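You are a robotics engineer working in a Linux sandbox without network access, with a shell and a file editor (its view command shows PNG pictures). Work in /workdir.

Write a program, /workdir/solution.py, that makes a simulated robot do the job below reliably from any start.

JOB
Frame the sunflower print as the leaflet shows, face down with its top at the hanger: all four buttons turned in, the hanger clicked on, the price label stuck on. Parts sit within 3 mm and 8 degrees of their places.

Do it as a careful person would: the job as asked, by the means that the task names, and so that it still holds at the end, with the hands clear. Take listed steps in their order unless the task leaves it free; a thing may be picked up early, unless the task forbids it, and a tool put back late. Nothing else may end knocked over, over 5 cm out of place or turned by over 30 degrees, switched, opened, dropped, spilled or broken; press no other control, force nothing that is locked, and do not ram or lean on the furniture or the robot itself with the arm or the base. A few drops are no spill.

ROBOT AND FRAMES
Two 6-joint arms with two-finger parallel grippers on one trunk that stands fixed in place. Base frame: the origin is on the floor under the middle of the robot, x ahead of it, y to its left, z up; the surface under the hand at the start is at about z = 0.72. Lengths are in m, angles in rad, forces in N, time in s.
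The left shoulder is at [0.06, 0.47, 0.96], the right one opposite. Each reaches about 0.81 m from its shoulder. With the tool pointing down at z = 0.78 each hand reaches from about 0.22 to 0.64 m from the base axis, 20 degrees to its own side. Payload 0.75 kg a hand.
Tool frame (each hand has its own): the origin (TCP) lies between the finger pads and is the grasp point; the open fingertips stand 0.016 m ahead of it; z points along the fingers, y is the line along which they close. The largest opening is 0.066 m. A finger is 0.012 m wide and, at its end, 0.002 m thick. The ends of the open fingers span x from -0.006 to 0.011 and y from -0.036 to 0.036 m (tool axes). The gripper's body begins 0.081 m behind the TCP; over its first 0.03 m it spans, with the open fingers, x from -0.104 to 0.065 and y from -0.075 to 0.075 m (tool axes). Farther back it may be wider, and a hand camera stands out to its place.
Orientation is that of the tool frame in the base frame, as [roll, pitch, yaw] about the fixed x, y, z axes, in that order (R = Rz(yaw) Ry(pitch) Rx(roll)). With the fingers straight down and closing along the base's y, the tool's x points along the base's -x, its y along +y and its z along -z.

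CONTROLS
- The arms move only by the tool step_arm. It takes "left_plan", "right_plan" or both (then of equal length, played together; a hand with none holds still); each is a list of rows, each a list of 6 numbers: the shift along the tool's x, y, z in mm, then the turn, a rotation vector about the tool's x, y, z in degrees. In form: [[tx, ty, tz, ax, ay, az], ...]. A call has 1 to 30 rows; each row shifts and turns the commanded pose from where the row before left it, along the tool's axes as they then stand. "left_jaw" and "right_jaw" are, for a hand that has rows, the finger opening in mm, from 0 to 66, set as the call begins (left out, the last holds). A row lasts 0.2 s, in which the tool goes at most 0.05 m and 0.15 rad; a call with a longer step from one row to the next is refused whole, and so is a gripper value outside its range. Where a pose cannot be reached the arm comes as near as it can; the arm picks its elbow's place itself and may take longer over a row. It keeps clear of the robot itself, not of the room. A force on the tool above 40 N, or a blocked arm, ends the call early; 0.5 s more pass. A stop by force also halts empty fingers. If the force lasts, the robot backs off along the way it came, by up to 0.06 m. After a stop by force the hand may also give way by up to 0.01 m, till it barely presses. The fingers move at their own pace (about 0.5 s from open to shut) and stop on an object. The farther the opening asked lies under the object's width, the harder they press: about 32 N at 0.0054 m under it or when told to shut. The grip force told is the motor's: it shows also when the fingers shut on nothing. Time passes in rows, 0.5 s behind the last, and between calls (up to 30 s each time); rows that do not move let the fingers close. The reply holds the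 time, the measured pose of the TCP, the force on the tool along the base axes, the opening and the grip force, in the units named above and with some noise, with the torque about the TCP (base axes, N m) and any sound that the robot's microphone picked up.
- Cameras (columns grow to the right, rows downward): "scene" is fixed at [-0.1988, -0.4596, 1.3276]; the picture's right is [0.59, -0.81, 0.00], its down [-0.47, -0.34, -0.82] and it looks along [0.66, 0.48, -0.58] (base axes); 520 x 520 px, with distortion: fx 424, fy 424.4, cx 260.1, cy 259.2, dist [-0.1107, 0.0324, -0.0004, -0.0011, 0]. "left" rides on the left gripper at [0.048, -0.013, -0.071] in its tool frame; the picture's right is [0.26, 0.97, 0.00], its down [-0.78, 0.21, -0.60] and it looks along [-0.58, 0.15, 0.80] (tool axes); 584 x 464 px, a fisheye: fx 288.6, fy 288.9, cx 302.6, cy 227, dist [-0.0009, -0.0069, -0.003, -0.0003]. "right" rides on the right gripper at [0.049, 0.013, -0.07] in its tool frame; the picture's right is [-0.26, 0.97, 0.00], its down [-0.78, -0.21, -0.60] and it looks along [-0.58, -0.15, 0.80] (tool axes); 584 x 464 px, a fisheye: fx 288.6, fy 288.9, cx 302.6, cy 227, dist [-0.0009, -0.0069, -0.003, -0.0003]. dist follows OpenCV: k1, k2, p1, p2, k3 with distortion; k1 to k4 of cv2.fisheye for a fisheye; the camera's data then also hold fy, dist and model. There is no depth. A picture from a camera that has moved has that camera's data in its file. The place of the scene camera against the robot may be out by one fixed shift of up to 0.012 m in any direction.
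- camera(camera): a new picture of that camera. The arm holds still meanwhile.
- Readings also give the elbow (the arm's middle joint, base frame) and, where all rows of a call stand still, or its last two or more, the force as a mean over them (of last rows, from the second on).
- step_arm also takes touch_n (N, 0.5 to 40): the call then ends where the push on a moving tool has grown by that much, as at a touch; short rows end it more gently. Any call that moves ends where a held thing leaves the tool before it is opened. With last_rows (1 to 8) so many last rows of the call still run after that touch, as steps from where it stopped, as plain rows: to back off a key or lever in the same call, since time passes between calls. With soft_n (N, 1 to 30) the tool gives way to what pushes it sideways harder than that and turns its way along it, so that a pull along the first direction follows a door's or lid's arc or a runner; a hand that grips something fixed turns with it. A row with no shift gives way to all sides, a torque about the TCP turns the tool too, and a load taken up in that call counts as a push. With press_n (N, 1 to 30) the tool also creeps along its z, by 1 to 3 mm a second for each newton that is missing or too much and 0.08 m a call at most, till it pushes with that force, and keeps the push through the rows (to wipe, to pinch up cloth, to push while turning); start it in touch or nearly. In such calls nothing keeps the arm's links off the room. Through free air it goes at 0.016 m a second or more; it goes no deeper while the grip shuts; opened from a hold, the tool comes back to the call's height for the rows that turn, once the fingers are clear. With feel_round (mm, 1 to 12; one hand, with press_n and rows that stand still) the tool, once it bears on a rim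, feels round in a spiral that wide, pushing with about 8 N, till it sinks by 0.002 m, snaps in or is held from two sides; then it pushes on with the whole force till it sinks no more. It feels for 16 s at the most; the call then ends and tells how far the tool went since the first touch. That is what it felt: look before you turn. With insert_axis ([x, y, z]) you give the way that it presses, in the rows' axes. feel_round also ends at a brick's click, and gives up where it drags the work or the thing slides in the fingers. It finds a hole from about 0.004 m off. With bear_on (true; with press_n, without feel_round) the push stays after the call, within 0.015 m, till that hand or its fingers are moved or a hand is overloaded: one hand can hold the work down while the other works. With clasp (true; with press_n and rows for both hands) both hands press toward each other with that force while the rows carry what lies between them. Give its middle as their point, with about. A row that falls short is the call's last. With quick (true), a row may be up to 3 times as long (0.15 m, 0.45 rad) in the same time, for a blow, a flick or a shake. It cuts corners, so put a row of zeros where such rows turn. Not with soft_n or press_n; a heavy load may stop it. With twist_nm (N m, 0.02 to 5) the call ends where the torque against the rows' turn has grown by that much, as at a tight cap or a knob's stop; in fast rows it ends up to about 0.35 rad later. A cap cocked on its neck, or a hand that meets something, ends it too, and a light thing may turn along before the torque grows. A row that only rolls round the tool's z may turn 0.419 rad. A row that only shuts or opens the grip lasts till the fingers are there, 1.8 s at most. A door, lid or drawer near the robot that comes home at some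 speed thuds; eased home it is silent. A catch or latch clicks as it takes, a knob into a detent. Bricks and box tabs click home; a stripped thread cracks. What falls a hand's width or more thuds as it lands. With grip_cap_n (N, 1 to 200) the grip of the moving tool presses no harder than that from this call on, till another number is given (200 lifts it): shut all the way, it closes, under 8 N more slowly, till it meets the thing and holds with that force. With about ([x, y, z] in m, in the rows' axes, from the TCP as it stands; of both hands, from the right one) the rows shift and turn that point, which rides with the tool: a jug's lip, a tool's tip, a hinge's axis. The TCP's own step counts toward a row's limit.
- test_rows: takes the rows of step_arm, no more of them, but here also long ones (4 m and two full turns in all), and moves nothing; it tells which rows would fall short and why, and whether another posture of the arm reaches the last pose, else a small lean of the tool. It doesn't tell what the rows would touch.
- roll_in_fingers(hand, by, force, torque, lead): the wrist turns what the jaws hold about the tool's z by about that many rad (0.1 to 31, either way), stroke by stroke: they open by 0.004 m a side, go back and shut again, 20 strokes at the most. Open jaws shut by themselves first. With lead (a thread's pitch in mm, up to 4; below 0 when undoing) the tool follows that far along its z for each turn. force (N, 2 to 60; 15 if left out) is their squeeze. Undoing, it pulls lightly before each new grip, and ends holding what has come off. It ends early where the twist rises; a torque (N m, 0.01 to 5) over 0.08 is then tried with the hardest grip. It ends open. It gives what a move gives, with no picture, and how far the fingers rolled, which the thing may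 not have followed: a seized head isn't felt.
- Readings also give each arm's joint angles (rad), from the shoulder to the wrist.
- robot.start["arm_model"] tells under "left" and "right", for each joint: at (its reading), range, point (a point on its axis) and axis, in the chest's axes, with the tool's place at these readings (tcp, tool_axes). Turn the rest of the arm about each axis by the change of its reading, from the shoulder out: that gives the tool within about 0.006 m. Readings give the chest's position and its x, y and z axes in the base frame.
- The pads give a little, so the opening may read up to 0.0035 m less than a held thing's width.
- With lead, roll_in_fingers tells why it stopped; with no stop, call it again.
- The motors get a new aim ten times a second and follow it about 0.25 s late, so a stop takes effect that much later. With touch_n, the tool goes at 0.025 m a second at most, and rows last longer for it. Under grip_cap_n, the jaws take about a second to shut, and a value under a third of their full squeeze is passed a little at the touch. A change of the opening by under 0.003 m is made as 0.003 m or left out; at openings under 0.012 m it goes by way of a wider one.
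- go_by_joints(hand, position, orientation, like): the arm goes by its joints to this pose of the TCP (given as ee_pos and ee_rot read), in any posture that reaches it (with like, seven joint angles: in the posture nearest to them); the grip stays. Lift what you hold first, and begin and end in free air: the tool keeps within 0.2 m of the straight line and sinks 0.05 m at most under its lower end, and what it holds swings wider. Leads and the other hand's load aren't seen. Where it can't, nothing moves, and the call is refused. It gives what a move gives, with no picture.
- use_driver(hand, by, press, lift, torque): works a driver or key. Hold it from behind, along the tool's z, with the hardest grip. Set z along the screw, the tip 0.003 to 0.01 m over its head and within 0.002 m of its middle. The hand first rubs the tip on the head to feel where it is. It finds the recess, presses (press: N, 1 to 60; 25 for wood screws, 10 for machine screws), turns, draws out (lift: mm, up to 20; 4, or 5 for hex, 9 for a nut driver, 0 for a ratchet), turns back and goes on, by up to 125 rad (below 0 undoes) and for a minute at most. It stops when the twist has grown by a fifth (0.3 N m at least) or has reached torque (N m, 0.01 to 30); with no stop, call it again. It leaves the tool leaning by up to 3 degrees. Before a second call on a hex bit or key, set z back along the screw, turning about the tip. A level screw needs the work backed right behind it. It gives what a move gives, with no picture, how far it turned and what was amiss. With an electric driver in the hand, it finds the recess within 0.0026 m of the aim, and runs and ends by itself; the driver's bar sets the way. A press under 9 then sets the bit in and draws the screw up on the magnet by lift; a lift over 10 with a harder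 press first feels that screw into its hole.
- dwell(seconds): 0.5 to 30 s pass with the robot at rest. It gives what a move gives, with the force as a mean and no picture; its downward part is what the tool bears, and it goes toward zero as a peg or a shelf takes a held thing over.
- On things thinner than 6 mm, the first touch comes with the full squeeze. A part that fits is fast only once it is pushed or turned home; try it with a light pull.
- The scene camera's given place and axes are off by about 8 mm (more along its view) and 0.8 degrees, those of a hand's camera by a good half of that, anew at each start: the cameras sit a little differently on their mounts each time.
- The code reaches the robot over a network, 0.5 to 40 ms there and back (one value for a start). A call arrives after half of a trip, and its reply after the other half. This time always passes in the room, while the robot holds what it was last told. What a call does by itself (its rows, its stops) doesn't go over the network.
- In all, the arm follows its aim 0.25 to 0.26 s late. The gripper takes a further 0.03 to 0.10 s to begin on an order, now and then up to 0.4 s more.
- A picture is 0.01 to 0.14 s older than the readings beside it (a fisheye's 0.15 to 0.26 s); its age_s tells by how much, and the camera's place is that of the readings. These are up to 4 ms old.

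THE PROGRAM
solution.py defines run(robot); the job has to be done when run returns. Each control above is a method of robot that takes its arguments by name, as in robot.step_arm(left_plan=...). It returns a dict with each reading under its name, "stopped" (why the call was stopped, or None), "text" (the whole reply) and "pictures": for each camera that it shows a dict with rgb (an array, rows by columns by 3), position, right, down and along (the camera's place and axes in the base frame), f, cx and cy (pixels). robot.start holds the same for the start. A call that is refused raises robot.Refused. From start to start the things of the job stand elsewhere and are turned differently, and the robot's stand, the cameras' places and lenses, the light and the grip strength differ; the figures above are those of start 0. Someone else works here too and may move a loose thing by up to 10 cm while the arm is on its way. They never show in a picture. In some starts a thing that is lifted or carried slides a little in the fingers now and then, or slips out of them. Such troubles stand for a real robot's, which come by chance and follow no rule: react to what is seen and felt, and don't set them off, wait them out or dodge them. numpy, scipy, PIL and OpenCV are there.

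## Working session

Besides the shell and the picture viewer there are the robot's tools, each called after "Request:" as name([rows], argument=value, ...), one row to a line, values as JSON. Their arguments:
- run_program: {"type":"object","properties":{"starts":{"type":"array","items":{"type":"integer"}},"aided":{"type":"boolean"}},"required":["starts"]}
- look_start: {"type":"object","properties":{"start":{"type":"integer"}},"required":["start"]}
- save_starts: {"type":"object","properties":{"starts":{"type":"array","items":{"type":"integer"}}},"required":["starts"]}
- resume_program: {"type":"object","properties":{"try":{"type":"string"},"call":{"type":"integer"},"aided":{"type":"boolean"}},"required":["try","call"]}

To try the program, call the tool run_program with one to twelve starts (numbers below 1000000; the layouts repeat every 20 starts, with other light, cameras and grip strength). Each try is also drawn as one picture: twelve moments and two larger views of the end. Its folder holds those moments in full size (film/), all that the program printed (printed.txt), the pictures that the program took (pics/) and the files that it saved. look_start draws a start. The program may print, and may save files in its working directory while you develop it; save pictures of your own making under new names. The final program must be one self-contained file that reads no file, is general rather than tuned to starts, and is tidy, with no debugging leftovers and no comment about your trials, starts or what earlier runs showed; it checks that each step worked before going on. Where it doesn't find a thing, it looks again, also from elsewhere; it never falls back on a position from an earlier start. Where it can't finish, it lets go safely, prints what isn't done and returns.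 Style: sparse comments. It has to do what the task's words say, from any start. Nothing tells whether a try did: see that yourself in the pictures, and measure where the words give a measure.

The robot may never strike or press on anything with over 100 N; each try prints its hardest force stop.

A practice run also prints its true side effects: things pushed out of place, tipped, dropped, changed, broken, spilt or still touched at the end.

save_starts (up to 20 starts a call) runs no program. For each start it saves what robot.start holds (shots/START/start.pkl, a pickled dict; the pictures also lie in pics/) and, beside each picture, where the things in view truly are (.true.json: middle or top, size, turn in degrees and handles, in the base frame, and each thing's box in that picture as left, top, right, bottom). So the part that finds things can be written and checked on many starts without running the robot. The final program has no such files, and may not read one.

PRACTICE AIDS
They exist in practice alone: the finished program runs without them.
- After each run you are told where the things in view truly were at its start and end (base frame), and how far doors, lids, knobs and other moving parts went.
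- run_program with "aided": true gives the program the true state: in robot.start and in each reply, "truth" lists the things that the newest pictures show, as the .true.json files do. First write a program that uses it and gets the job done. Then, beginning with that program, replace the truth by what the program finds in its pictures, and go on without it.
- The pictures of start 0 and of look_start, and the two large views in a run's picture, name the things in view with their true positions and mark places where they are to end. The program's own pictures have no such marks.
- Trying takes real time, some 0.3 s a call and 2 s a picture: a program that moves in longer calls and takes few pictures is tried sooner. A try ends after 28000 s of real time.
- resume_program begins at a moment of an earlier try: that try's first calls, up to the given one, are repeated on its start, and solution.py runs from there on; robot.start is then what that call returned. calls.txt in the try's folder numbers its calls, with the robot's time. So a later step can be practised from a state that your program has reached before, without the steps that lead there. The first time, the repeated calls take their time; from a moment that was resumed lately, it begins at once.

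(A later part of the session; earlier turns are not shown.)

```bash
cd /workdir && cat src/c_vision.py src/d_things.py
```

```text
# ---------------------------------------------------------------- seeing

WOOD = np.array([225.0, 188.0, 120.0])
SIGHT = unit((-0.24, 0.0, 1.0))
FINGER_LINES = MM * np.array([[(8.9, 0.01, 16.2), (-1.1, -0.21, 15.75)], [(-0.77, -0.35, 17.7), (-23.0, 5.83, -43.3)],
                              [(16.64, 20.18, -26.3), (7.74, 1.19, 17.7)]])


def camera_pose(picture):
    u, _, v = np.linalg.svd(np.c_[picture['right'], picture['down'], picture['along']])
    return pose(u @ v, picture['position'])


def sample(image, uv):
    flat_uv = uv.reshape(-1, uv.shape[-2], 2).astype(np.float32)
    out = cv2.remap(image, flat_uv, None, cv2.INTER_LINEAR, borderMode=cv2.BORDER_REPLICATE)
    return out.reshape(uv.shape[:-1] + image.shape[2:])


def ramp(value, low, high):
    return np.clip((value - low) / (high - low), 0, 1)


def strung(a, b, step=3 * MM, trim=0.04):
    """Points along an edge, and its direction at each."""
    s = np.linspace(trim, 1 - trim, max(int(length(b - a) / step), 3))[:, None]
    return a + s * (b - a), np.tile(unit(b - a), (len(s), 1))


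def shadowed(P, eye, solids):
    """Which points are hidden from the eye by upright blocks."""
    low, high = (np.array([part[k, k, k] for part in solids]) for k in (0, 1))
    ray = np.where(np.abs(eye - P) < 1e-9, 1e-9, eye - P)[:, None]
    a, b = (low + 2e-4 - P[:, None]) / ray, (high - 2e-4 - P[:, None]) / ray
    enter, leave = np.minimum(a, b).max(2), np.maximum(a, b).min(2)
    return ((leave > np.maximum(enter, 0)) & (enter < 1)).any(1)


class View:
    """A picture from a hand's fisheye camera, with its colours set by those of the table."""

    def __init__(self, arm, picture):
        self.arm = arm
        self.focal = np.array([picture['f'], picture.get('fy', picture['f'])])
        self.centre = np.array([picture['cx'], picture['cy']])
        self.bend = np.r_[picture['dist'][3::-1], 1.0]
        self.raw = backward(arm.shoulder, camera_pose(picture) @ inv(arm.lens))
        self.gap = arm.gap
        self.rival = arm.other.solids()
        self.rgb = np.asarray(picture['rgb'], np.float32)
        self.place()
        smooth = cv2.GaussianBlur(self.rgb, (0, 0), 2) + 1
        r, g, b = np.moveaxis(np.log(smooth * arm.gain / WOOD), -1, 0)
        slack = 1 if arm.balanced else 2.2
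        wood = self.free & (np.abs(r - g) < 0.08 * slack) & (np.abs(b - g) < 0.16 * slack) & (smooth[..., 1] > 90)
        if wood.sum() > 5000:
            arm.gain, arm.balanced = WOOD / np.median(smooth[wood], axis=0), True
        self.rgb *= arm.gain.astype(np.float32)

    def place(self):
        arm = self.arm
        q = self.raw + arm.offset
        self.pose = forward(arm.shoulder, q) @ arm.mount
        rows, columns = self.rgb.shape[:2]
        mask = np.zeros((rows, columns), np.uint8)
        cv2.circle(mask, (columns // 2, rows // 2), columns // 2, 1, -1)
        mask[:4] = mask[-4:] = mask[:, :4] = mask[:, -4:] = 0
        own = [apply(arm.at(q), part) for part in hand_solids(self.gap)[:6]]
        for part in own + self.rival:
            P = apply(inv(self.pose), skin(part, 0.01))
            P = P[P[:, 2] > 0.2 * length(P)]
            if len(P) > 3:
                cv2.fillConvexPoly(mask, cv2.convexHull(self.pixels(P).round().astype(np.int32)), 0)
        self.free = cv2.erode(mask, np.ones((5, 5), np.uint8)) > 0

    def colours(self):
        """Brightness relative to the table, and the logarithms of red and blue over green."""
        r, g, b = np.moveaxis(cv2.GaussianBlur(self.rgb, (0, 0), 1) + 4, -1, 0)
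        return g / WOOD[1], np.log(r / g), np.log(b / g)

    def pixels(self, P):
        side = np.hypot(P[..., 0], P[..., 1]) + 1e-12
        angle = np.arctan2(side, P[..., 2])
        radius = angle * np.polyval(self.bend, np.minimum(angle ** 2, 2.5))
        return P[..., :2] * (radius / side)[..., None] * self.focal + self.centre

    def project(self, P):
        return self.pixels(apply(inv(self.pose), P))

    def sees(self, uv):
        return sample(self.free.astype(np.float32), uv) > 0.99

    def crossings(self, image, P, D, sign, reach):
        """Find the edges near the camera-frame points P, running along D, that brighten to the side given by sign."""
        uv = self.pixels(P)
        along = unit(self.pixels(P + D * MM) - uv)
        across = along[:, ::-1] * (1, -1)
        s = np.arange(-reach - 1.5, reach + 1.6, 0.5)
        line = uv[:, None] + s[:, None] * across[:, None]
        profile = sum(sample(image, line + k * along[:, None]) for k in (-1.2, 0, 1.2)) / 3
        rise = (profile[:, 4:] - profile[:, :-4]) * sign[:, None]
        peak = (rise[:, 1:-1] >= rise[:, :-2]) & (rise[:, 1:-1] > rise[:, 2:])
        worth = peak * np.sqrt(np.maximum(rise[:, 1:-1], 0)) * (1 - 0.4 * (s[3:-3] / reach) ** 2)
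        row, k = np.arange(len(uv)), worth.argmax(1)
        a, b, c = rise[row, k], rise[row, k + 1], rise[row, k + 2]
        at = s[k + 3] + 0.25 * np.clip((a - c) / np.minimum(a - 2 * b + c, -1e-6), -1, 1)
        return uv, across, at, b * (worth[row, k] > 0)

    def equations(self, image, T, P, D, sign, reach, faint):
        """Normal equations for a step of the camera-frame pose T toward the edges seen, and the share that fits."""
        C = apply(T, P)
        uv, across, at, rise = self.crossings(image, C, D @ T[:3, :3].T, sign, reach)
        slope = np.stack([((self.pixels(C + 1e-5 * e) - uv) * across).sum(1) for e in T[:3, :3].T], 1) / 1e-5
        J = np.c_[slope, np.cross(P, slope)]
        weight = ramp(rise, faint, 4 * faint) / (1 + (at / max(reach / 4, 0.5)) ** 2)
        return J.T @ (J * weight[:, None]), J.T @ (at * weight), (rise > faint) & (np.abs(at) < 1)

    def clues(self, thing, reach, blockers=()):
        T = inv(self.pose) @ thing.pose
        eye = inv(T)[:3, 3]
        P, D, sign = thing.edges(eye)
        if not len(P):
            return np.zeros((6, 6)), np.zeros(6), np.zeros(0, bool)
        keep = ~shadowed(P, eye, thing.solids) & self.sees(self.pixels(apply(T, P)))
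        for other in blockers:
            if other is not thing:
                B = inv(other.pose) @ thing.pose
                keep &= ~shadowed(apply(B, P), apply(B, eye), other.solids)
        if keep.sum() < 6:
            return np.zeros((6, 6)), np.zeros(6), np.zeros(0, bool)
        image = self.rgb @ np.float32(thing.shade(eye))
        return self.equations(image, T, P[keep], D[keep], sign[keep], reach, thing.faint)


def fit(thing, views, spread, reaches=(6, 4, 3, 2, 2), blockers=()):
    """Move the thing's pose onto its edges in the views. Returns the share of them that are seen where they belong."""
    start, prior = thing.pose, np.diag(np.asarray(spread, float) ** -2)
    for reach in np.repeat(reaches, 2):
        A, b, hits = zip(*(view.clues(thing, reach, blockers) for view in views))
        thing.firmness = sum(A) + prior
        thing.pose = nudge(thing.pose, np.linalg.solve(thing.firmness, sum(b) - prior @ change(start, thing.pose)))
    hits = np.concatenate(hits)
    return hits.sum() / max(len(hits), thing.least)


def fit_together(things, spreads, own, other, reaches=(10, 6, 4, 3, 2, 1.5)):
    """Fit things in the views of both hands. The other hand's camera is placed by what it sees."""
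    n, origin = len(things), things[0].pose
    starts, eye, drift = [thing.pose for thing in things], other.pose, np.zeros(6)
    prior = np.diag(np.concatenate([*spreads, np.repeat([3 * MM, 0.01], 3)]) ** -2)
    for reach in np.repeat(reaches, 2):
        A, hits = prior.copy(), [[] for _ in things]
        b = -prior @ np.concatenate([change(T, thing.pose) for T, thing in zip(starts, things)] + [drift])
        for (k, thing), view in itertools.product(enumerate(things), (own, other)):
            J = np.eye(6, 6 * n + 6, 6 * k)
            J[:, -6:] = adjoint(inv(thing.pose) @ origin) * (view is other)
            firmness, pull, hit = view.clues(thing, reach, things)
            A, b = A + J.T @ firmness @ J, b + J.T @ pull
            hits[k].extend(hit)
        steps = np.linalg.solve(A, b).reshape(-1, 6)
        for thing, step in zip(things, steps):
            thing.pose = nudge(thing.pose, step)
        drift += steps[-1]
        other.pose = origin @ inv(nudge(origin, drift)) @ eye
    return [sum(hit) / max(len(hit), thing.least) for hit, thing in zip(hits, things)]


def search(thing, views, centre, radius, yaws, grid=3 * MM, seen=0.25):
    """Best place on the table for the thing's pattern of coloured marks, and how well it scores from 0 to 1."""
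    P, weight = thing.marks()
    border = int(length(P[:, :2]).max() / grid) + 2
    nx, ny = (2 * int(r / grid) + 1 for r in np.broadcast_to(radius, 2))
    xs, ys = (c + grid * (np.arange(n + 2 * border) - border - n // 2) for c, n in zip(centre, (nx, ny)))
    tints = [np.dstack([thing.tint(view.colours()) * view.free, view.free]).astype(np.float32) for view in views]
    layers = {}
    for z in set(P[:, 2]):
        plane = np.stack(np.broadcast_arrays(xs[:, None], ys, TABLE + z), -1)
        layers[z] = sum(sample(tint, view.project(plane)) for tint, view in zip(tints, views))
    best = (-1.0, None)
    for yaw in yaws:
        cells = np.rint(apply(turn(Z * yaw), P)[:, :2] / grid).astype(int) + border
        sums = np.zeros((2, nx, ny, 2), np.float32)
        for (i, j), z, w in zip(cells, P[:, 2], weight):
            sums[int(w < 0)] += abs(w) * layers[z][i:i + nx, j:j + ny]
        enough = seen * len(views) * np.array([weight[weight > 0].sum(), -weight[weight < 0].sum()])
        share = sums[..., 0] / np.maximum(sums[..., 1], enough[:, None, None])
        score = cv2.GaussianBlur(share[0] - share[1], (3, 3), 0)
        i, j = np.unravel_index(score.argmax(), score.shape)
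        if score[i, j] > best[0]:
            best = (score[i, j], flat(xs[i + border], ys[j + border], yaw))
    return best


def finger_mount(arm, views):
    """Where the camera sits relative to the fingers, from their outline in the mean of several pictures."""
    view = views[-1]
    image = 16 * np.sqrt(np.mean([v.rgb.mean(2) for v in views], axis=0))
    lines = [strung(*((line + Y * view.gap / 2) * (1, s, 1)), step=1.5 * MM) + (-s,)
             for s in (1, -1) for line in FINGER_LINES]
    P, D = (np.concatenate([line[k] for line in lines]) for k in (0, 1))
    sign = np.concatenate([[line[2]] * len(line[0]) for line in lines])
    start = inv(shift(-2 * MM, 0, 2 * MM) @ arm.lens)
    steps = MM * np.array(list(itertools.product(np.arange(-10.5, 11, 1.5), range(-11, 12), np.arange(-10.5, 11, 1.5))))
    C = apply(start, P[::3] + steps[:, None])
    uv = view.pixels(C)
    across = unit(view.pixels(C + D[::3] @ start[:3, :3].T * MM) - uv)[..., ::-1] * (1, -1) * sign[::3, None]
    smooth = cv2.GaussianBlur(image, (0, 0), 1.5)
    contrast = np.sqrt(np.maximum(sample(smooth, uv + 2.5 * across) - sample(smooth, uv - 2.5 * across), 0))
    T = start @ shift(*steps[contrast.mean(1).argmax()])
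    prior = np.diag(np.repeat([5 * MM, 0.1 * DEG], 3) ** -2)
    for reach in (6, 6, 4, 3, 2, 2):
        A, b, hits = view.equations(image, T, P, D, sign, reach, 6)
        T = nudge(T, np.linalg.solve(A + prior, b - prior @ change(start, T)))
    return inv(T), hits.mean()


def calibrate(arms, sightings, places):
    """Joint offsets, camera mounts and the frame's places that best explain the sightings of the frame."""
    spread = np.r_[[0.02] * 6, [5 * MM] * 3, [5 * MM] * 3]
    spread = np.r_[spread, spread, np.tile([0.1, 0.1, 0.3], len(places))]
    slack = np.diag(np.repeat([0.4 * MM, 1.5 * MM], 3) ** 2)
    roots = [np.linalg.cholesky(np.linalg.inv(slack + np.linalg.inv(firmness))).T for *_, firmness in sightings]

    def unpack(x):
        return ({arm: (x[12 * k:12 * k + 6], nudge(arm.lens, x[12 * k + 6:12 * k + 12])) for k, arm in enumerate(arms)},
                [T @ flat(*step, z=0) for T, step in zip(places, x[24:].reshape(-1, 3))])

    def errors(x):
        model, frames = unpack(x)
        out = [root @ change(seen, inv(forward(arm.shoulder, raw + model[arm][0]) @ model[arm][1]) @ frames[k])
               for root, (arm, raw, k, seen, _) in zip(roots, sightings)]
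        for arm in arms:
            if arm.outline is not None:
                out.append(change(np.eye(4), model[arm][1] @ inv(arm.outline)) / np.repeat([1 * MM, 6 * MM], 3))
        return np.array(out)

    x = np.zeros(len(spread))
    for k in range(6):
        e = errors(x)
        J = np.stack([(errors(x + 1e-6 * d) - e) / 1e-6 for d in np.eye(len(x))], -1)
        weight = 1 / np.sqrt(1 + (length(e)[:, None] / 5) ** 2 * (k > 1))
        J, e = (J * weight[..., None]).reshape(-1, len(x)), (e * weight).ravel()
        x -= np.linalg.solve(J.T @ J + np.diag(spread ** -2), J.T @ e + x * spread ** -2)
    model, frames = unpack(x)
    for arm in arms:
        arm.offset, arm.mount = model[arm]
        if arm.outline is not None:
            arm.fingers = arm.mount @ inv(arm.outline)
    return frames, length(errors(x))


# ---------------------------------------------------------------- the things

def corners(width, height, z, y=0.0):
    return MM * np.array([(sx * width / 2, y + sy * height / 2, z) for sx, sy in ((-1, -1), (1, -1), (1, 1), (-1, 1))])


def outline(points, step=3 * MM):
    """Points and directions round a polygon, which runs anticlockwise when seen from above."""
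    P, D = zip(*(strung(a, b, step) for a, b in zip(points, np.roll(points, -1, axis=0))))
    return np.concatenate(P), np.concatenate(D)


def ring(outer, inner, z0, z1):
    (W, H), (w, h) = np.array(outer) / 2, np.array(inner) / 2
    return [block(-W, -w, -H, H, z0, z1), block(w, W, -H, H, z0, z1),
            block(-W, W, -H, -h, z0, z1), block(-W, W, h, H, z0, z1)]


def pattern(inside, around):
    inside, around = np.concatenate(inside), np.concatenate(around)
    return np.r_[inside, around].round(4), np.r_[np.ones(len(inside)), -np.ones(len(around))]


class Thing:
    """Something on the table: its pose, the blocks it is made of, and how it shows in a picture."""
    contrast, faint, least = (-1 / 3,) * 3, 8, 40

    def __init__(self, name, solids, T=None):
        self.name, self.solids, self.bulk = name, solids, solids
        self.pose, self.known = T, T is not None

    @property
    def centre(self):
        return self.pose[:3, 3]

    def stand(self, T):
        self.pose, self.known = T, True

    def shade(self, eye):
        """Weights of red, green and blue that make it brighter than what is around it."""
        return self.contrast


class Frame(Thing):
    OUTER, REBATE, WINDOW, TOP, LIP = (150.9, 201.0), (103.3, 153.15), (92.0, 141.9), 16.0, 5.7
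    least = 300
    PLATE = corners(48.3, 14.25, 16.2, -91.6)

    def __init__(self):
        Thing.__init__(self, 'frame', ring(self.OUTER, self.REBATE, 0, self.TOP)
                       + ring(self.OUTER, self.WINDOW, 0, self.LIP))
        self.bulk = [block(-76, 76, -101, 101, 0, 28)]
        self.filled = []

    @property
    def floor(self):
        """Height of what lies in the rebate."""
        return self.LIP * MM + sum(sheet.thickness for sheet in self.filled)

    def edges(self, eye):
        rims = [(corners(*self.OUTER, self.TOP), 0.2, -1, 0, 1), (corners(*self.OUTER, 0), 0, 1, -2, 0),
                (self.PLATE, 0, -1, 0, -1)]
        rims.append((corners(*self.REBATE, self.TOP), 0.0, -1, -0.2 - 0.1 * len(self.filled), 1))
        if not self.filled:
            rims += [(corners(*self.WINDOW, self.LIP), 0.0, -1, -0.7, 1), (corners(*self.WINDOW, 0), 0, -1, 0, -1)]
        found = []
        for points, above, outer_sign, below, inner_sign in rims:
            P, D = outline(points)
            outward = (unit(eye - P) * np.cross(D, Z)).sum(1)
            sign = outer_sign * (outward > above) + inner_sign * (outward <= below)
            found.append(np.c_[P, D, sign][sign != 0])
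        found = np.concatenate(found)
        return found[:, :3], found[:, 3:6], found[:, 6]

    def tint(self, colours):
        bright, red, blue = colours
        return ramp(bright, 0.68, 0.55) * ramp(blue - red, -0.3, -0.15)

    def marks(self):
        rail = outline(corners(127, 177, self.TOP), 0.008)[0]
        plate = (np.abs(rail[:, 0]) < 0.024) & (rail[:, 1] < 0)
        return pattern([rail[~plate]], [rail[plate], rail[plate], outline(corners(180, 230, self.TOP), 0.016)[0],
                                        outline(corners(66, 116, self.TOP), 0.01)[0]])


class Sheet(Thing):
    """Glass, mat, print or backing: x across, y toward the top, z out of the face."""
    SIZE = (102.0, 152.0)
    UPRIGHT = shift(z=82 * MM) @ turn(X * np.pi / 2)

    def __init__(self, name, thickness, contrast, tint, window=None):
        half = thickness / 2
        Thing.__init__(self, name, ring(self.SIZE, window, -half, half) if window else [block(-51, 51, -76, 76, -half, half)])
        self.thickness, self.contrast, self.tint, self.window = thickness * MM, contrast, tint, window
        self.holder = Thing(name + ' holder', [block(-62, 62, -34, 34, 0, 22)])
        self.least, self.faint = 180 if window else 100, 5

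    def stand(self, T):
        self.pose, self.holder.pose = T @ self.UPRIGHT, T
        self.known = self.holder.known = True

    def edges(self, eye):
        P, D = outline(corners(*self.SIZE, 0))
        if self.window:
            inner = outline(corners(*self.window, 0)[::-1])
            P, D = np.r_[P, inner[0]], np.r_[D, inner[1]]
        beside = ((eye - P) * np.cross(D, Z)).sum(1) > 0
        up, clear = np.sign(eye[2]), np.abs(unit(eye - P)[:, 2]) > 0.3
        P = P + np.outer(np.where(beside, -up, up) * self.thickness / 2, Z)
        return P[clear], D[clear], np.full(clear.sum(), up)

    def marks(self):
        def standing(xs, zs):
            return MM * np.array([(x, 0, z) for x in xs for z in zs])
        heights = (45, 70, 95, 120, 150)
        inside = [standing((-43, 43), heights), standing((-22, 0, 22), (150,))]
        around = [standing((-60, 60), heights), standing((-40, -13, 13, 40), (168,))]
        (around if self.window else inside).append(standing((-22, 22), (45, 70, 95, 120)))
        return pattern(inside, around)


class Print(Sheet):
    """Its face shows a picture within a white border."""

    def shade(self, eye):
        return (-1, 1, 0) if eye[2] > 0 else self.contrast

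    def edges(self, eye):
        if eye[2] < 0:
            return Sheet.edges(self, eye)
        P, D = outline(corners(94, 144, 1))
        clear = unit(eye - P)[:, 2] > 0.3
        return P[clear], D[clear], np.ones(clear.sum())


def glass_tint(colours):
    bright, red, blue = colours
    return ramp(red + 0.4 * blue, -0.07, -0.12) * ramp(blue, -0.08, -0.16) * ramp(blue, -0.75, -0.6) * ramp(bright, 0.4, 0.5)


def mat_tint(colours):
    bright, red, blue = colours
    return ramp(bright, 0.55, 0.68) * ramp(abs(red + 0.02), 0.14, 0.08) * ramp(abs(blue + 0.05), 0.16, 0.1)


def print_tint(colours):
    bright, red, blue = colours
    return ramp(bright, 0.2, 0.4) * np.maximum(ramp(red, -0.15, -0.25) * ramp(blue, -0.15, -0.05), ramp(blue, -0.8, -1.0))


def backing_tint(colours):
    bright, red, blue = colours
    return ramp(bright, 0.72, 0.6) * ramp(red, 0.22, 0.29) * ramp(blue, -0.75, -0.6)


class Feeder(Thing):
    """The label's feeder; the label lies on it, with its lower end past the front."""
    HEIGHT = 75.0

    def __init__(self):
        Thing.__init__(self, 'label feeder', [block(-60, 60, -59, 59, 0, self.HEIGHT)])

    def tint(self, colours):
        bright, red, blue = colours
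        return ramp(bright, 0.6, 0.8) * ramp(blue, -0.22, -0.14)

    def marks(self):
        return pattern([outline(corners(40, 65, self.HEIGHT, -45), 0.008)[0]],
                       [outline(corners(62, 87, self.HEIGHT, -45), 0.008)[0]])


class Leaflet(Thing):
    def __init__(self):
        Thing.__init__(self, 'leaflet', [block(-210, 210, -97 + 0.5 * z, 97, 0, z + 34) for z in range(0, 265, 33)])

    def tint(self, colours):
        bright, red, blue = colours
        return ramp(bright, 0.6, 0.75) * ramp(abs(red - 0.04), 0.1, 0.06) * ramp(abs(blue + 0.13), 0.14, 0.08)

    def marks(self):
        def face(xs, zs):
            return MM * np.array([(x, 0.5 * z - 97, z) for x in xs for z in zs])
        across = np.linspace(-200, 200, 15)
        return pattern([face(across, (8, 60, 120)), face((-200, 200), (30, 90, 150))],
                       [face(across, (0,)) - 0.012 * Y, face((-224, 224), (8, 30, 60, 90, 120, 150))])


def brass(colours):
    bright, red, blue = colours
    return ramp(blue + 0.5 * red, -0.5, -0.72) * ramp(red, 0.0, 0.1)


class Hanger(Thing):
    """x along its plate, z from the pegs toward the bridge."""
    ON_SIDE = shift(z=5 * MM) @ turn(X * np.pi / 2)
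    ON_BACK = shift(z=11 * MM) @ turn(X * np.pi)
    contrast, faint, least = (0.45, 0, -1), 5, 40

    def __init__(self):
        Thing.__init__(self, 'picture hanger', [block(-20, 20, -5, 5, 0, 1.5), block(-11, 11, -5, 5, 9.5, 11),
                                                block(-11, -9, -5, 5, 0, 11), block(9, 11, -5, 5, 0, 11)])
        self.bulk, self.tint = [block(-20, 20, -5, 5, -6, 11)], brass

    def edges(self, eye):
        found = []
        for part, axis, i, j in itertools.product(self.solids, range(3), (0, 1), (0, 1)):
            a, b = np.moveaxis(part, axis, 2)[i, j]
            faces = np.delete([Z, X, Y], axis, 0) * [[2 * i - 1], [2 * j - 1]]
            if np.prod(faces @ (eye - a)) < 0 and length(b - a) > 3 * MM:
                P, D = strung(a, b, MM, 0.1)
                left = unit(np.cross(eye - P, D))
                sign = -np.sign(left @ faces.sum(0))
                beside = P - 0.6 * MM * left * sign[:, None]
                clear = ~shadowed(beside + 0.05 * unit(P - eye), eye, self.solids)
                found.append(np.c_[P, D, sign][clear])
        found = np.concatenate(found)
        return found[:, :3], found[:, 3:6], found[:, 6]

    def marks(self):
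        plate = [(x, -0.7, z) for x in (-18, -14, -5, 5, 14, 18) for z in (4, 7)]
        bridge = [(x, y, z) for x, y in ((-10, -6), (-9, -10), (0, -10), (9, -10), (10, -6)) for z in (4, 7)]
        beside = MM * np.array([(x, y, 5) for x in (-19, 19) for y in (-9, -12)])
        return pattern([MM * np.array(plate + bridge)], [outline(corners(60, 40, 5, -4), 0.008)[0], beside])


class Label(Thing):
    """x across, y toward its red heading, z out of its face. Its lower third, the tab, may be bent up."""
    SIZE = (50.0, 75.0)
    ON_FEEDER = shift(0, -45 * MM, 75.3 * MM)
    CREASE, HEAD = -12.5 * MM * Y, 37.5 * MM * Y
    contrast, least, bend = (0.3, 0, 0.7), 50, 0.0

    def __init__(self):
        Thing.__init__(self, 'price label', [block(-25, 25, -37.5, 37.5, -0.2, -0.1)])

    def tab(self, bend):
        return about(self.CREASE, -X * bend)

    def edges(self, eye):
        P, D = outline(corners(*self.SIZE, 0), 2 * MM)
        P = np.where(P[:, 1:2] < self.CREASE[1], apply(self.tab(self.bend), P), P)
        clear = unit(eye - P)[:, 2] > 0.3
        return P[clear], D[clear], np.ones(clear.sum())
```

```bash
cd /workdir && cat src/e_job.py src/f_sheets.py
```

```text
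# ---------------------------------------------------------------- the job

FILLING = flat(0.405, 0, -90 * DEG)
FACING = np.arange(-150, -29, 6) * DEG
LOOSE = np.repeat([0.02, 0.1], 3)
SNUG = np.repeat([5 * MM, 0.02], 3)


class Job:
    def __init__(self, robot):
        self.robot, self.frame = robot, Frame()
        self.unseen = Thing('unseen part of the table', [block(150, 900, -600, 600, 0, 165),
                                                        block(620, 900, -330, 350, 0, 275)], flat(0, 0, 0))
        self.sheets = [Sheet('glass pane', 2, (-1, 1, 0), glass_tint),
                       Sheet('window mat', 2, (-0.3, 0, 1), mat_tint, (68, 114)),
                       Print('sunflower print', 2, (-0.5, 0, 1), print_tint),
                       Sheet('backing board', 3, (0.6, -1, 0), backing_tint)]
        self.hanger, self.label, self.feeder, self.leaflet = Hanger(), Label(), Feeder(), Leaflet()
        self.things = [self.frame, self.unseen, self.hanger, self.feeder, self.leaflet, *self.sheets]
        self.things += [sheet.holder for sheet in self.sheets]
        self.left, self.right = self.arms = [Arm(robot, side, self.things) for side in ('left', 'right')]
        self.left.other, self.right.other = self.right, self.left
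        self.sightings, self.places = [], []

    def park(self, arm):
        home = arm.joints(facing(-Z, Y, (0.3, 0.38 * arm.sign, 0.99)))
        if np.abs(arm.q - home).max() > 0.1:
            arm.travel(home)

    def sight_frame(self, view, radius, yaws):
        """Measure the frame from one view, for the calibration."""
        frame = self.frame
        score, guess = search(frame, [view], frame.centre, radius, yaws, 4 * MM)
        fits = []
        for half in (0, np.pi)[:1 + (np.ptp(yaws) > np.pi)]:
            frame.pose = guess @ turn(Z * half)
            fits.append((fit(frame, [view], LOOSE, (12, 8, 5, 3, 2, 1.5)), frame.pose, frame.firmness))
        share, frame.pose, frame.firmness = max(fits, key=lambda option: option[0])
        note('sight', view.arm.side, score, [round(f[0], 2) for f in fits], frame.centre)
        if score < 0.5 or share < 0.65 or not view.sees(view.project(apply(frame.pose, frame.PLATE))).any():
            return False
        self.sightings.append((view.arm, view.raw, max(len(self.places) - 1, 0), inv(view.pose) @ frame.pose,
                               frame.firmness))
        return True

    def recalibrate(self):
        self.places, errors = calibrate(self.arms, self.sightings, self.places)
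        self.frame.pose = self.places[-1]
        note('calibrated', errors.round(1))

    def survey(self):
        """Look at the frame from many sides with each hand, to learn the arms' errors."""
        frame, views = self.frame, []
        frame.pose = flat(0.43, 0, 0)
        for arm in self.arms:
            arm.sync()
        self.park(self.right)
        for arm in self.arms:
            own, good = [], 0
            for side, rise, roll in ((140, 65, 1), (95, 55, 2.4), (90, 75, 0), (175, 55, 0.8), (150, 75, -1),
                                     (120, 60, 1.5), (160, 60, 0), (110, 70, 0.5)):
                arm.travel(arm.vantage(frame.centre, side * DEG * arm.sign, rise * DEG, 0.28, -roll * arm.sign), OPEN)
                own.append(arm.look())
                yaws = yaw_of(frame.pose) + np.arange(-8, 9, 4) * DEG if good else np.arange(0, 360, 5) * DEG
                before = frame.pose
                if self.sight_frame(own[-1], 0.06 if good else 0.18, yaws):
                    good += 1
                    self.places = self.places or [flat(*frame.centre[:2], yaw_of(frame.pose))]
                    self.recalibrate()
                else:
                    frame.pose = before
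                if good == 5:
                    break
            if good < 3:
                raise Trouble('the frame was not found')
            arm.outline, share = finger_mount(arm, own)
            note('fingers', share, change(arm.lens, arm.outline) / MM)
            self.recalibrate()
            views += own + self.look_around(arm)
        for view in views:
            view.place()
        frame.known = True
        return views

    def look_around(self, arm):
        views = []
        for x, y, side, rise in ((0.5, 0.32, 175, 50), (0.55, 0.3, 140, 55), (0.34, 0.25, 170, 80)):
            arm.travel(arm.vantage(np.array([x, y * arm.sign, 0.76]), side * DEG * arm.sign, rise * DEG, 0.3), OPEN)
            views.append(arm.look())
        self.park(arm)
        return views

    def take_stock(self, things, views):
        for thing in things:
            score, T = search(thing, views, (0.52, 0), (0.3, 0.5), FACING, 5 * MM)
            note('stock', thing.name, score, T[:2, 3], yaw_of(T) / DEG)
            thing.stand(T)
        self.unseen.known = False


def best(options, what):
    """The option with the highest merit, which comes first in each; none will do whose merit is not above zero."""
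    merit, *choice = max(options, key=lambda option: option[0])
    note('best', what, merit)
    if merit <= 0:
        raise Trouble('%s is out of reach' % what)
    return choice


def overlook(job, arm, margin=0.02):
    frame = job.frame
    arm.travel(arm.vantage(apply(frame.pose, outline(corners(151, 150, 16, 25), 0.02)[0]),
                           yaw_of(frame.pose) + (90 + 70 * arm.sign) * DEG, 68 * DEG, 0.18, margin=margin), OPEN)


def spot_frame(job, view, radius=0.03, swing=12):
    """Measure the frame near where it was; tells whether it was seen."""
    frame, before = job.frame, job.frame.pose
    yaws = yaw_of(before) + np.arange(-swing, swing + 1, 4) * DEG
    score, frame.pose = search(frame, [view], frame.centre, radius, yaws, 3 * MM, 0.1)
    fits = []
    for guess in (before, frame.pose):
        frame.pose = guess
        fits.append((fit(frame, [view], SNUG, (12, 8, 5, 3, 2, 1.5)), frame.pose))
    share, frame.pose = max(fits, key=lambda option: option[0])
    note('frame', score, [round(float(f[0]), 2) for f in fits], frame.centre / MM, yaw_of(frame.pose) / DEG); keep(view, [frame])
    if score < 0.55 or share < 0.3:
        frame.pose = before
    return frame.pose is not before


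def find_frame(job, arm):
    for side, distance, radius, swing in ((160, 0.22, 0.05, 20), (140, 0.3, 0.14, 60), (100, 0.34, 0.2, 60)):
        edge = apply(job.frame.pose, outline(corners(151, 201, 16), 0.03)[0])
        arm.travel(arm.vantage(edge, side * DEG * arm.sign, 68 * DEG, distance), OPEN)
        if spot_frame(job, arm.look(), radius, swing):
            return
    raise Trouble('the frame was not found')


def check_frame(job, arm):
    if not spot_frame(job, arm.look()):
        raise Trouble('the frame is no longer where it was')


def move_frame(job, goal):
    """Take the empty frame by a side rail and slide it to the goal."""
    frame, options = job.frame, []
    for arm, x, y, lean, half in itertools.product(job.arms, (-63.5, 63.5), (-48, 48), (0, -20, 20), (1, -1)):
        hold = facing(heading(np.pi / 2, (lean - 90) * DEG), X * half, MM * np.array([x, y, 7.5])) @ shift(*-TIP)
        poses = [shift(z=h) @ T @ hold for T in (frame.pose, goal) for h in (0.06, 0)]
        options.append((arm.ease(poses, [frame], 0.045, margin=0.004) * (1 - abs(lean) / 100), arm, hold))
    arm, hold = best(options, 'the frame')
    job.park(arm.other)
    arm.travel(arm.joints(shift(z=0.06) @ frame.pose @ hold), OPEN)
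    check_frame(job, arm)
    for height in (0.022, 0):
        arm.line(shift(z=height) @ frame.pose @ hold, 0.008, 0.045)
        arm.settle(shift(z=height) @ frame.pose @ hold, within=MM, tries=5)
    arm.grip(0.015)
    note('rail', arm.gap)
    if arm.gap > 0.018:
        arm.line(shift(z=2 * MM) @ goal @ hold, free=False)
        frame.pose = goal
    arm.grip(0.045)
    arm.line(shift(z=0.06) @ arm.pose)
    find_frame(job, arm)
    job.park(arm)


def push_frame(job, goal):
    """Push the frame ahead and square with both fingertips on its near side."""
    frame, options = job.frame, []
    for arm, lean, half in itertools.product(job.arms, (0, 15), (1, -1)):
        hold = facing(heading(np.pi / 2, (lean - 90) * DEG), X * half, MM * np.array([0, -107, 9])) @ shift(*-TIP)
        poses = [shift(z=h) @ T @ shift(y=-0.01) @ hold for T in (frame.pose, goal) for h in (0.04, 0)]
        options.append((arm.ease(poses, [frame], OPEN, margin=0) * (1 + lean / 50), arm, hold))
    arm, hold = best(options, 'the frame')
    job.park(arm.other)
    arm.travel(arm.joints(shift(z=0.04) @ frame.pose @ shift(y=-0.01) @ hold), OPEN)
    check_frame(job, arm)
    arm.line(frame.pose @ shift(y=-0.01) @ hold, 0.006)
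    arm.through(between([arm.pose, frame.pose @ hold, goal @ hold], 0.004), free=False)
    frame.pose = goal
    arm.line(goal @ shift(0, -0.01, 0.04) @ hold)
    find_frame(job, arm)
    job.park(arm)


def square_frame(job):
    for _ in range(3):
        miss = change(FILLING, job.frame.pose)
        if length(miss[:2]) < 0.012 and abs(miss[5]) < 5 * DEG:
            return
        move_frame(job, FILLING)
    raise Trouble('the frame did not come to its working place')


def dab(job, spots, jaw, forces):
    """Press on spots of the frame with both fingertips, which stand apart along its width."""
    frame, options = job.frame, []
    for arm, lean, half in itertools.product(job.arms, (0, 15, 25, 35), (1, -1)):
        touch = turn(X * lean * DEG) @ facing(-Z, X * half)
        touch = touch @ shift(*-lowest(touch))
        poses = [frame.pose @ shift(*spot + Z * h) @ touch for spot in spots for h in (0.04, 0)]
        options.append((arm.ease(poses, [frame], jaw, margin=0) * (1 - lean / 50), arm, touch))
    arm, touch = best(options, 'the spot to press')
    job.park(arm.other)
    arm.travel(arm.joints(frame.pose @ shift(*spots[0] + Z * 0.04) @ touch), OPEN)
    check_frame(job, arm)
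    for spot in spots:
        above, down = (frame.pose @ shift(*spot + Z * h) @ touch for h in (8 * MM, -1.5 * MM))
        arm.line(above, 0.006, jaw)
        arm.settle(above, within=MM, tries=4)
        arm.line(down, 0.003, free=False)
        arm.press(forces)
        note('dab', ROBOT[0].prev[arm.side + '_ft_force'], change(down, arm.pose)[:3] / MM, arm.sounds)
        arm.line(above, 0.004, free=False)
    arm.line(shift(z=0.035) @ above)
    return arm


# ---------------------------------------------------------------- the four sheets

SLOPE, STEEP, CANT = 30 * DEG, 60 * DEG, 35 * DEG
BITE, CHUTE = 4 * MM, 38 * MM


def laying(frame, sheet, side=1, offset=(0, 0, 0), slope=SLOPE, roll=0.0):
    """The sheet's pose on the frame, raised about its far corner on that side from where it is to lie."""
    z = frame.floor
    corner = np.array([51 * MM * side, 76 * MM, z])
    return (shift(*offset) @ about(corner, Y * roll * side) @ about(corner, -X * slope)
            @ shift(z=z + sheet.thickness / 2) @ turn(X * np.pi))


def release(frame, grip):
    """Poses of the open hand in which a sheet's near edge slides down the lower finger and off its tip.
    The finger is canted, so that the edge runs on its corner and does not catch on the pad."""
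    far, lower = np.array([0, 76.3 * MM, frame.floor]), np.sign(grip[1, 2])
    tip = TIP + Y * lower * CHUTE / 2

    def hand(slope, pitch, cant):
        edge = far + 0.152 * heading(-np.pi / 2, slope)
        return (shift(*edge) @ turn(X * (np.pi - pitch)) @ shift(0, -76 * MM, -CHUTE / 2) @ inv(grip)
                @ about(tip, -Z * lower * cant))

    slopes = np.array([5, 25]) * DEG
    least = np.interp((frame.TOP + 5) * MM, [apply(hand(slope, STEEP, CANT), tip)[2] for slope in slopes], slopes)
    way = [hand(*step) for step in np.linspace((SLOPE - CHUTE / 0.3, SLOPE, 0), (least, STEEP, CANT), 14)]
    return [frame.pose @ T for T in way + [shift(y=-0.024) @ way[-1]]]


def find_sheet(job, sheet, arm):
    for rise, distance in ((40, 0.2), (50, 0.28), (60, 0.36)):
        front = sheet.pose[:3, 2]
        arm.travel(arm.vantage(apply(sheet.pose, outline(corners(*sheet.SIZE, 0), 0.03)[0]), np.arctan2(front[1], front[0]), rise * DEG, distance), OPEN)
        view = arm.look()
        before, fits = sheet.holder.pose, []
        for guess in (before, search(sheet, [view], sheet.centre, 0.12, FACING, 4 * MM, 0.7)[1]):
            sheet.stand(guess)
            share = fit(sheet, [view], [0.02, 0.004, 0.02, 0.02, 0.15, 0.02], (12, 8, 5, 3, 2), [sheet.holder])
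            fits.append((share, sheet.pose))
        share, sheet.pose = max(fits, key=lambda option: option[0])
        note('find', sheet.name, [round(f[0], 2) for f in fits], sheet.centre, yaw_of(sheet.pose) / DEG); tr(sheet.name)
        keep(view, [sheet])
        if share > 0.7:
            sheet.holder.pose = flat(*apply(sheet.pose, -82 * MM * Y)[:2], yaw_of(sheet.pose))
            return
        sheet.stand(before)
    raise Trouble('the %s was not found' % sheet.name)


def drawn_near(sheet, tip, drag=0.0):
    """The sheet's pose with its holder tipped and slid toward the robot."""
    return sheet.pose @ shift(z=drag * MM) @ about(MM * np.array([0, -82, 34]), X * tip * DEG)


def plan_grasp(job, sheet):
    """An arm and its way to the sheet's top edge. A sheet too far off is tipped into reach and stood up nearer,
    since it would jam in a tilted holder."""
    leans = [(tip, lean) for tip in range(0, 37, 3) for lean in range(0, 2 * tip + 1, 3)]
    options = []
    for arm, skew, half in itertools.product(job.arms, (0, 15, -15), (1, -1)):
        hold = shift(y=76 * MM - BITE) @ turn(Z * skew * DEG) @ facing(-Y, Z * half) @ shift(-TIP[0])

        def reached(poses):
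            return all(leeway(arm.joints(T)) > 0.02 for T in poses)

        def tipping(tip, lean):
            arc = [drawn_near(sheet, tip * s) @ about(76 * MM * Y, X * lean * DEG * (1 - s)) @ hold
                   for s in np.linspace(0, 1, tip // 2 + 1)]
            return [arc[0] @ shift(z=-0.05)] + arc

        def lifting(tip, drag):
            return [drawn_near(sheet, min(tip, 3), drag) @ shift(y=h) @ hold for h in (0, 0.035)]

        tip, lean = next((option for option in leans if reached(tipping(*option))), (None, None))
        drag = next((drag for drag in range(0, 150, 6) if tip is not None and reached(lifting(tip, drag))), None)
        if drag is None:
            continue
        slide = [drawn_near(sheet, *step) @ hold for step in np.linspace((tip, 0), (min(tip, 3), drag), 1 + drag // 5)]
        way = tipping(tip, lean), slide[1:], lifting(tip, drag)[1]
        lay = [job.frame.pose @ laying(job.frame, sheet, offset=Z * h) @ hold for h in (0.03, 0)]
        ease = min(arm.ease([*way[0][:2], slide[0], slide[-1], way[2]], [sheet], 0.04),
                   arm.ease(lay + release(job.frame, inv(hold))[::7], [job.frame, sheet], 0.02, margin=0))
        if ease > 0:
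            options.append((tip + drag / 4 + abs(skew) / 2 - 10 * ease, arm, hold, way, drag, (skew, half, tip, lean, drag)))
    if not options:
        raise Trouble('the %s is out of reach' % sheet.name)
    best = min(options, key=lambda option: option[0])
    note('plan', best[1].side, best[5])
    return best[1:5]


def take_sheet(job, sheet):
    arm = job.left if sheet.centre[1] > 0 else job.right
    job.park(arm.other)
    find_sheet(job, sheet, arm)
    arm, hold, ((above, *arc), slide, lifted), drag = plan_grasp(job, sheet)
    arm.travel(arm.joints(above), 0.04, 0.012)
    note('above', arm.settle(above, within=1.5 * MM) / MM)
    arm.line(arc[0])
    if len(arc) > 1:
        arm.through(arc[:1] * 2 + arc, 0.016)
    note('at', arm.settle(arc[-1], within=1.5 * MM, tries=4) / MM)
    arm.grip(0)
    note('gap', arm.gap / MM, change(arc[-1], arm.pose) / MM)
    if slide:
        arm.through(slide, free=False)
        keep(arm.look(), [sheet]); trh(sheet); tr(sheet.name)
    sheet.holder.pose, sheet.drawn = sheet.holder.pose @ shift(y=-drag * MM), drag * MM
    arm.line(lifted, 0.005, free=False)
    arm.load = (sheet, inv(hold))
    sheet.known = False
    keep(arm.look(), [sheet]); trh(sheet)
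    return arm


def put_back(job, sheet, arm):
    """Slide the empty holder back to where it stood, with the fingertips on its top."""
    holder, options = sheet.holder, []
    for half, lean in itertools.product((1, -1), (20, 30, 40, 50)):
        touch = shift(y=0.016, z=0.022) @ turn(X * lean * DEG) @ facing(-Z, X * half)
        touch = touch @ shift(*-lowest(touch))
        poses = [holder.pose @ shift(y=y, z=z) @ touch for y, z in
                 ((0, 0.04), (0, 0.006), (0.004, -0.004), (sheet.drawn, -0.004), (sheet.drawn - 0.01, 0.04))]
        options.append((arm.ease(poses, [holder], 0) - lean / 400, poses))
    above, start, down, there, away = max(options, key=lambda option: option[0])[1]
    arm.travel(arm.joints(above), 0)
    arm.line(start)
    arm.settle(start, within=1.5 * MM, tries=4)
    arm.through(between([start, down, there], 0.005), free=False)
    arm.line(away)
    holder.pose, sheet.drawn = holder.pose @ shift(y=sheet.drawn), 0.0
    keep(arm.look(), []); trh(sheet)


def watch(job, arm):
    """Measure the frame and the held sheet with both cameras."""
    frame, (sheet, grip) = job.frame, arm.load
    own, other = arm.look(), arm.other.look()
    sheet.pose = arm.pose @ grip
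    shares = fit_together([frame, sheet], [SNUG, [4 * MM, 4 * MM, 1.5 * MM, 0.02, 0.015, 0.05]],
                          own, other)
    arm.load = (sheet, inv(arm.pose) @ sheet.pose)
    note('watch', np.array(shares).round(2), (change(grip, arm.load[1]) / MM).round(1),
         'corners', (apply(inv(frame.pose) @ sheet.pose, corners(102, 152, sheet.thickness / 2 / MM)[:2]) / MM).round(1).tolist(),
         'frame', (frame.centre / MM).round(1), yaw_of(frame.pose) / DEG)
    keep(own, [frame, sheet])
    keep(other, [frame, sheet])
    return min(shares)


def enter(job, arm, side):
    """Lower one far corner into the rebate, push it into the frame's corner, and bring the other one down."""
    frame, (sheet, _) = job.frame, arm.load
    depth = frame.TOP - frame.floor / MM
    sunk = 0.0 if frame.filled else 4.0
    roll = (depth - sunk + 4) / 102

    def hand(x, y, z, tilt=roll):
        return frame.pose @ laying(frame, sheet, side, MM * np.array([x * side, y, z]), roll=tilt) @ inv(arm.load[1])

    corner = MM * np.array([51 * side, -76, 0])
    for height, within in ((depth + 3, 1.2), (sunk + 0.5, 0.8)):
        goal = hand(-4, -6, height)
        arm.line(goal, 0.004)
        note('settle', arm.settle(goal, apply(arm.load[1], corner), within * MM) / MM)
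        watch(job, arm)
    way = [hand(*step) for step in np.linspace((-4, -6, sunk, roll), (2, 1, sunk, roll), 6)[1:]]
    way += [hand(*step) for step in np.linspace((2, 1, sunk, roll), (4, 2, sunk, 0), 7)[1:]]
    way += [hand(*step) for step in np.linspace((4, 2, sunk, 0), (3.5, 3.5, 0, 0), 3)[1:]]
    arm.through(way, free=False)
    watch(job, arm)


def let_down(job, arm):
    frame, (sheet, grip) = job.frame, arm.load
    *way, out = release(frame, grip)
    arm.load, sheet.known, sheet.contrast = None, False, (0.5, 0.5, -0.4)
    arm.grip(CHUTE)
    arm.through(way, free=False)
    arm.line(out, 0.0015)
    arm.line(out @ shift(z=-0.06), jaw=OPEN)


def seated(job, sheet, arm):
    """Measure the sheet on the frame with both cameras; tells whether it lies flat in the rebate."""
    frame, fits = job.frame, []
    rim = apply(frame.pose, outline(corners(120, 170, 16), 0.03)[0])
    arm.travel(arm.vantage(rim, yaw_of(frame.pose) + (-90 - 35 * arm.sign) * DEG, 48 * DEG, 0.2), OPEN)
    overlook(job, arm.other)
    own, other = arm.look(), arm.other.look()
    seat, spread = laying(frame, sheet, slope=0), np.repeat([5 * MM, 0.04], 3)
    fit_together([frame], [SNUG], own, other)
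    for x, y, yaw in ((0, 0, 0), (0, -4, 0), (-6, -4, -4), (6, -4, 4), (-12, -4, -6), (12, -4, 6)):
        sheet.pose = frame.pose @ flat(x * MM, y * MM, yaw * DEG, -y * MM) @ seat
        fits.append((fit(sheet, [own, other], spread, (10, 6, 4, 3, 2), [frame]), sheet.pose))
    sheet.pose = max(fits, key=lambda option: option[0])[1]
    shares = fit_together([frame, sheet], [SNUG, spread], own, other, (4, 3, 2, 1.5))
    miss = apply(inv(frame.pose) @ sheet.pose, corners(*sheet.SIZE, 0)) - apply(seat, corners(*sheet.SIZE, 0))
    note('inspect', np.round(shares, 2), np.round([f[0] for f in fits], 2), 'xy', (miss.mean(0)[:2] / MM).round(1), 'z', (miss[:, 2] / MM).round(1), 'frame', (frame.centre / MM).round(1))
    keep(own, [frame, sheet]); keep(other, [frame, sheet]); trl(sheet.name)
    if min(shares) < 0.5:
        raise Trouble('the %s does not lie on the frame' % sheet.name)
    return miss[:, 2].max() < 3 * MM


def coax(job, sheet, arm, outward, height):
    """Slide both fingertips over a rail, pushing the sheet's edge off it."""
    frame, options = job.frame, []
    wall = np.abs(outward[:2]) @ frame.REBATE / 2 * MM
    edge = max(apply(inv(frame.pose) @ sheet.pose, corners(*sheet.SIZE, 0)) @ outward)
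    jaw = OPEN if outward[0] else 0.046
    for half, lean in itertools.product((1, -1), (0, 10, 20, 30)):
        touch = turn(np.cross(Z, outward) * -lean * DEG) @ facing(-Z, np.cross(Z, outward) * half)
        touch = touch @ shift(*-TIP + X * 5.5 * MM * np.sign(touch[:3, 0] @ outward))
        steps = (edge + 5 * MM, 0.035), (edge + 5 * MM, height + MM), (wall - 1.5 * MM, height), (wall + 5 * MM, 0.035)
        poses = [frame.pose @ shift(*outward * far + Z * (frame.TOP * MM + up)) @ touch for far, up in steps]
        options.append((arm.ease(poses, [frame], jaw, margin=0) * (1 - lean / 35), poses))
    above, start, end, away = best(options, 'the %s' % sheet.name)[0]
    arm.travel(arm.joints(above), jaw, 0.01)
    arm.line(start, 0.006)
    note('coax', outward, edge / MM, arm.settle(start, within=0.7 * MM) / MM)
    arm.line(end, 0.002, free=False)
    note('stroked', apply(inv(frame.pose) @ arm.pose, TIP) / MM, apply(inv(frame.pose) @ end, TIP) / MM)
    arm.line(away)


def seat_sheet(job, sheet, arm):
    frame, heights = job.frame, [0, -1, 0.5, -2, 0, -1, 1]
    sides, urge = np.array([X, -X, Y, -Y]), np.array([3.0, 3.0, 1.0, 1.0])
    while not seated(job, sheet, arm):
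        if not heights:
            raise Trouble('the %s did not sink into the frame' % sheet.name)
        rim = apply(inv(frame.pose) @ sheet.pose, corners(*sheet.SIZE, 0))
        over = (rim @ sides.T).max(0) - np.repeat(frame.REBATE, 2) / 2 * MM
        raised = (rim[:, 2] - rim[:, 2].mean()) @ (rim @ sides.T > 0)
        k = ((over + 0.3 * raised) * urge).argmax()
        urge[k] /= 2
        job.park(arm.other)
        coax(job, sheet, arm, sides[k], heights.pop(0) * MM)
    frame.filled.append(sheet)


def lay_sheet(job, sheet):
    frame = job.frame
    arm = take_sheet(job, sheet); tr(sheet.name)
    arm.travel(arm.joints(frame.pose @ laying(frame, sheet, offset=Z * 0.035) @ inv(arm.load[1])))
    sheet.pose, sheet.known = arm.pose @ arm.load[1], True
    overlook(job, arm.other, 0.03)
    watch(job, arm)
    enter(job, arm, 1 if frame.centre[1] > 0 else -1)
    checkpoint(job, 'entered%d' % len(frame.filled))
    let_down(job, arm)
    seat_sheet(job, sheet, arm)
    if sheet.drawn > 0.02:
        put_back(job, sheet, arm)
```

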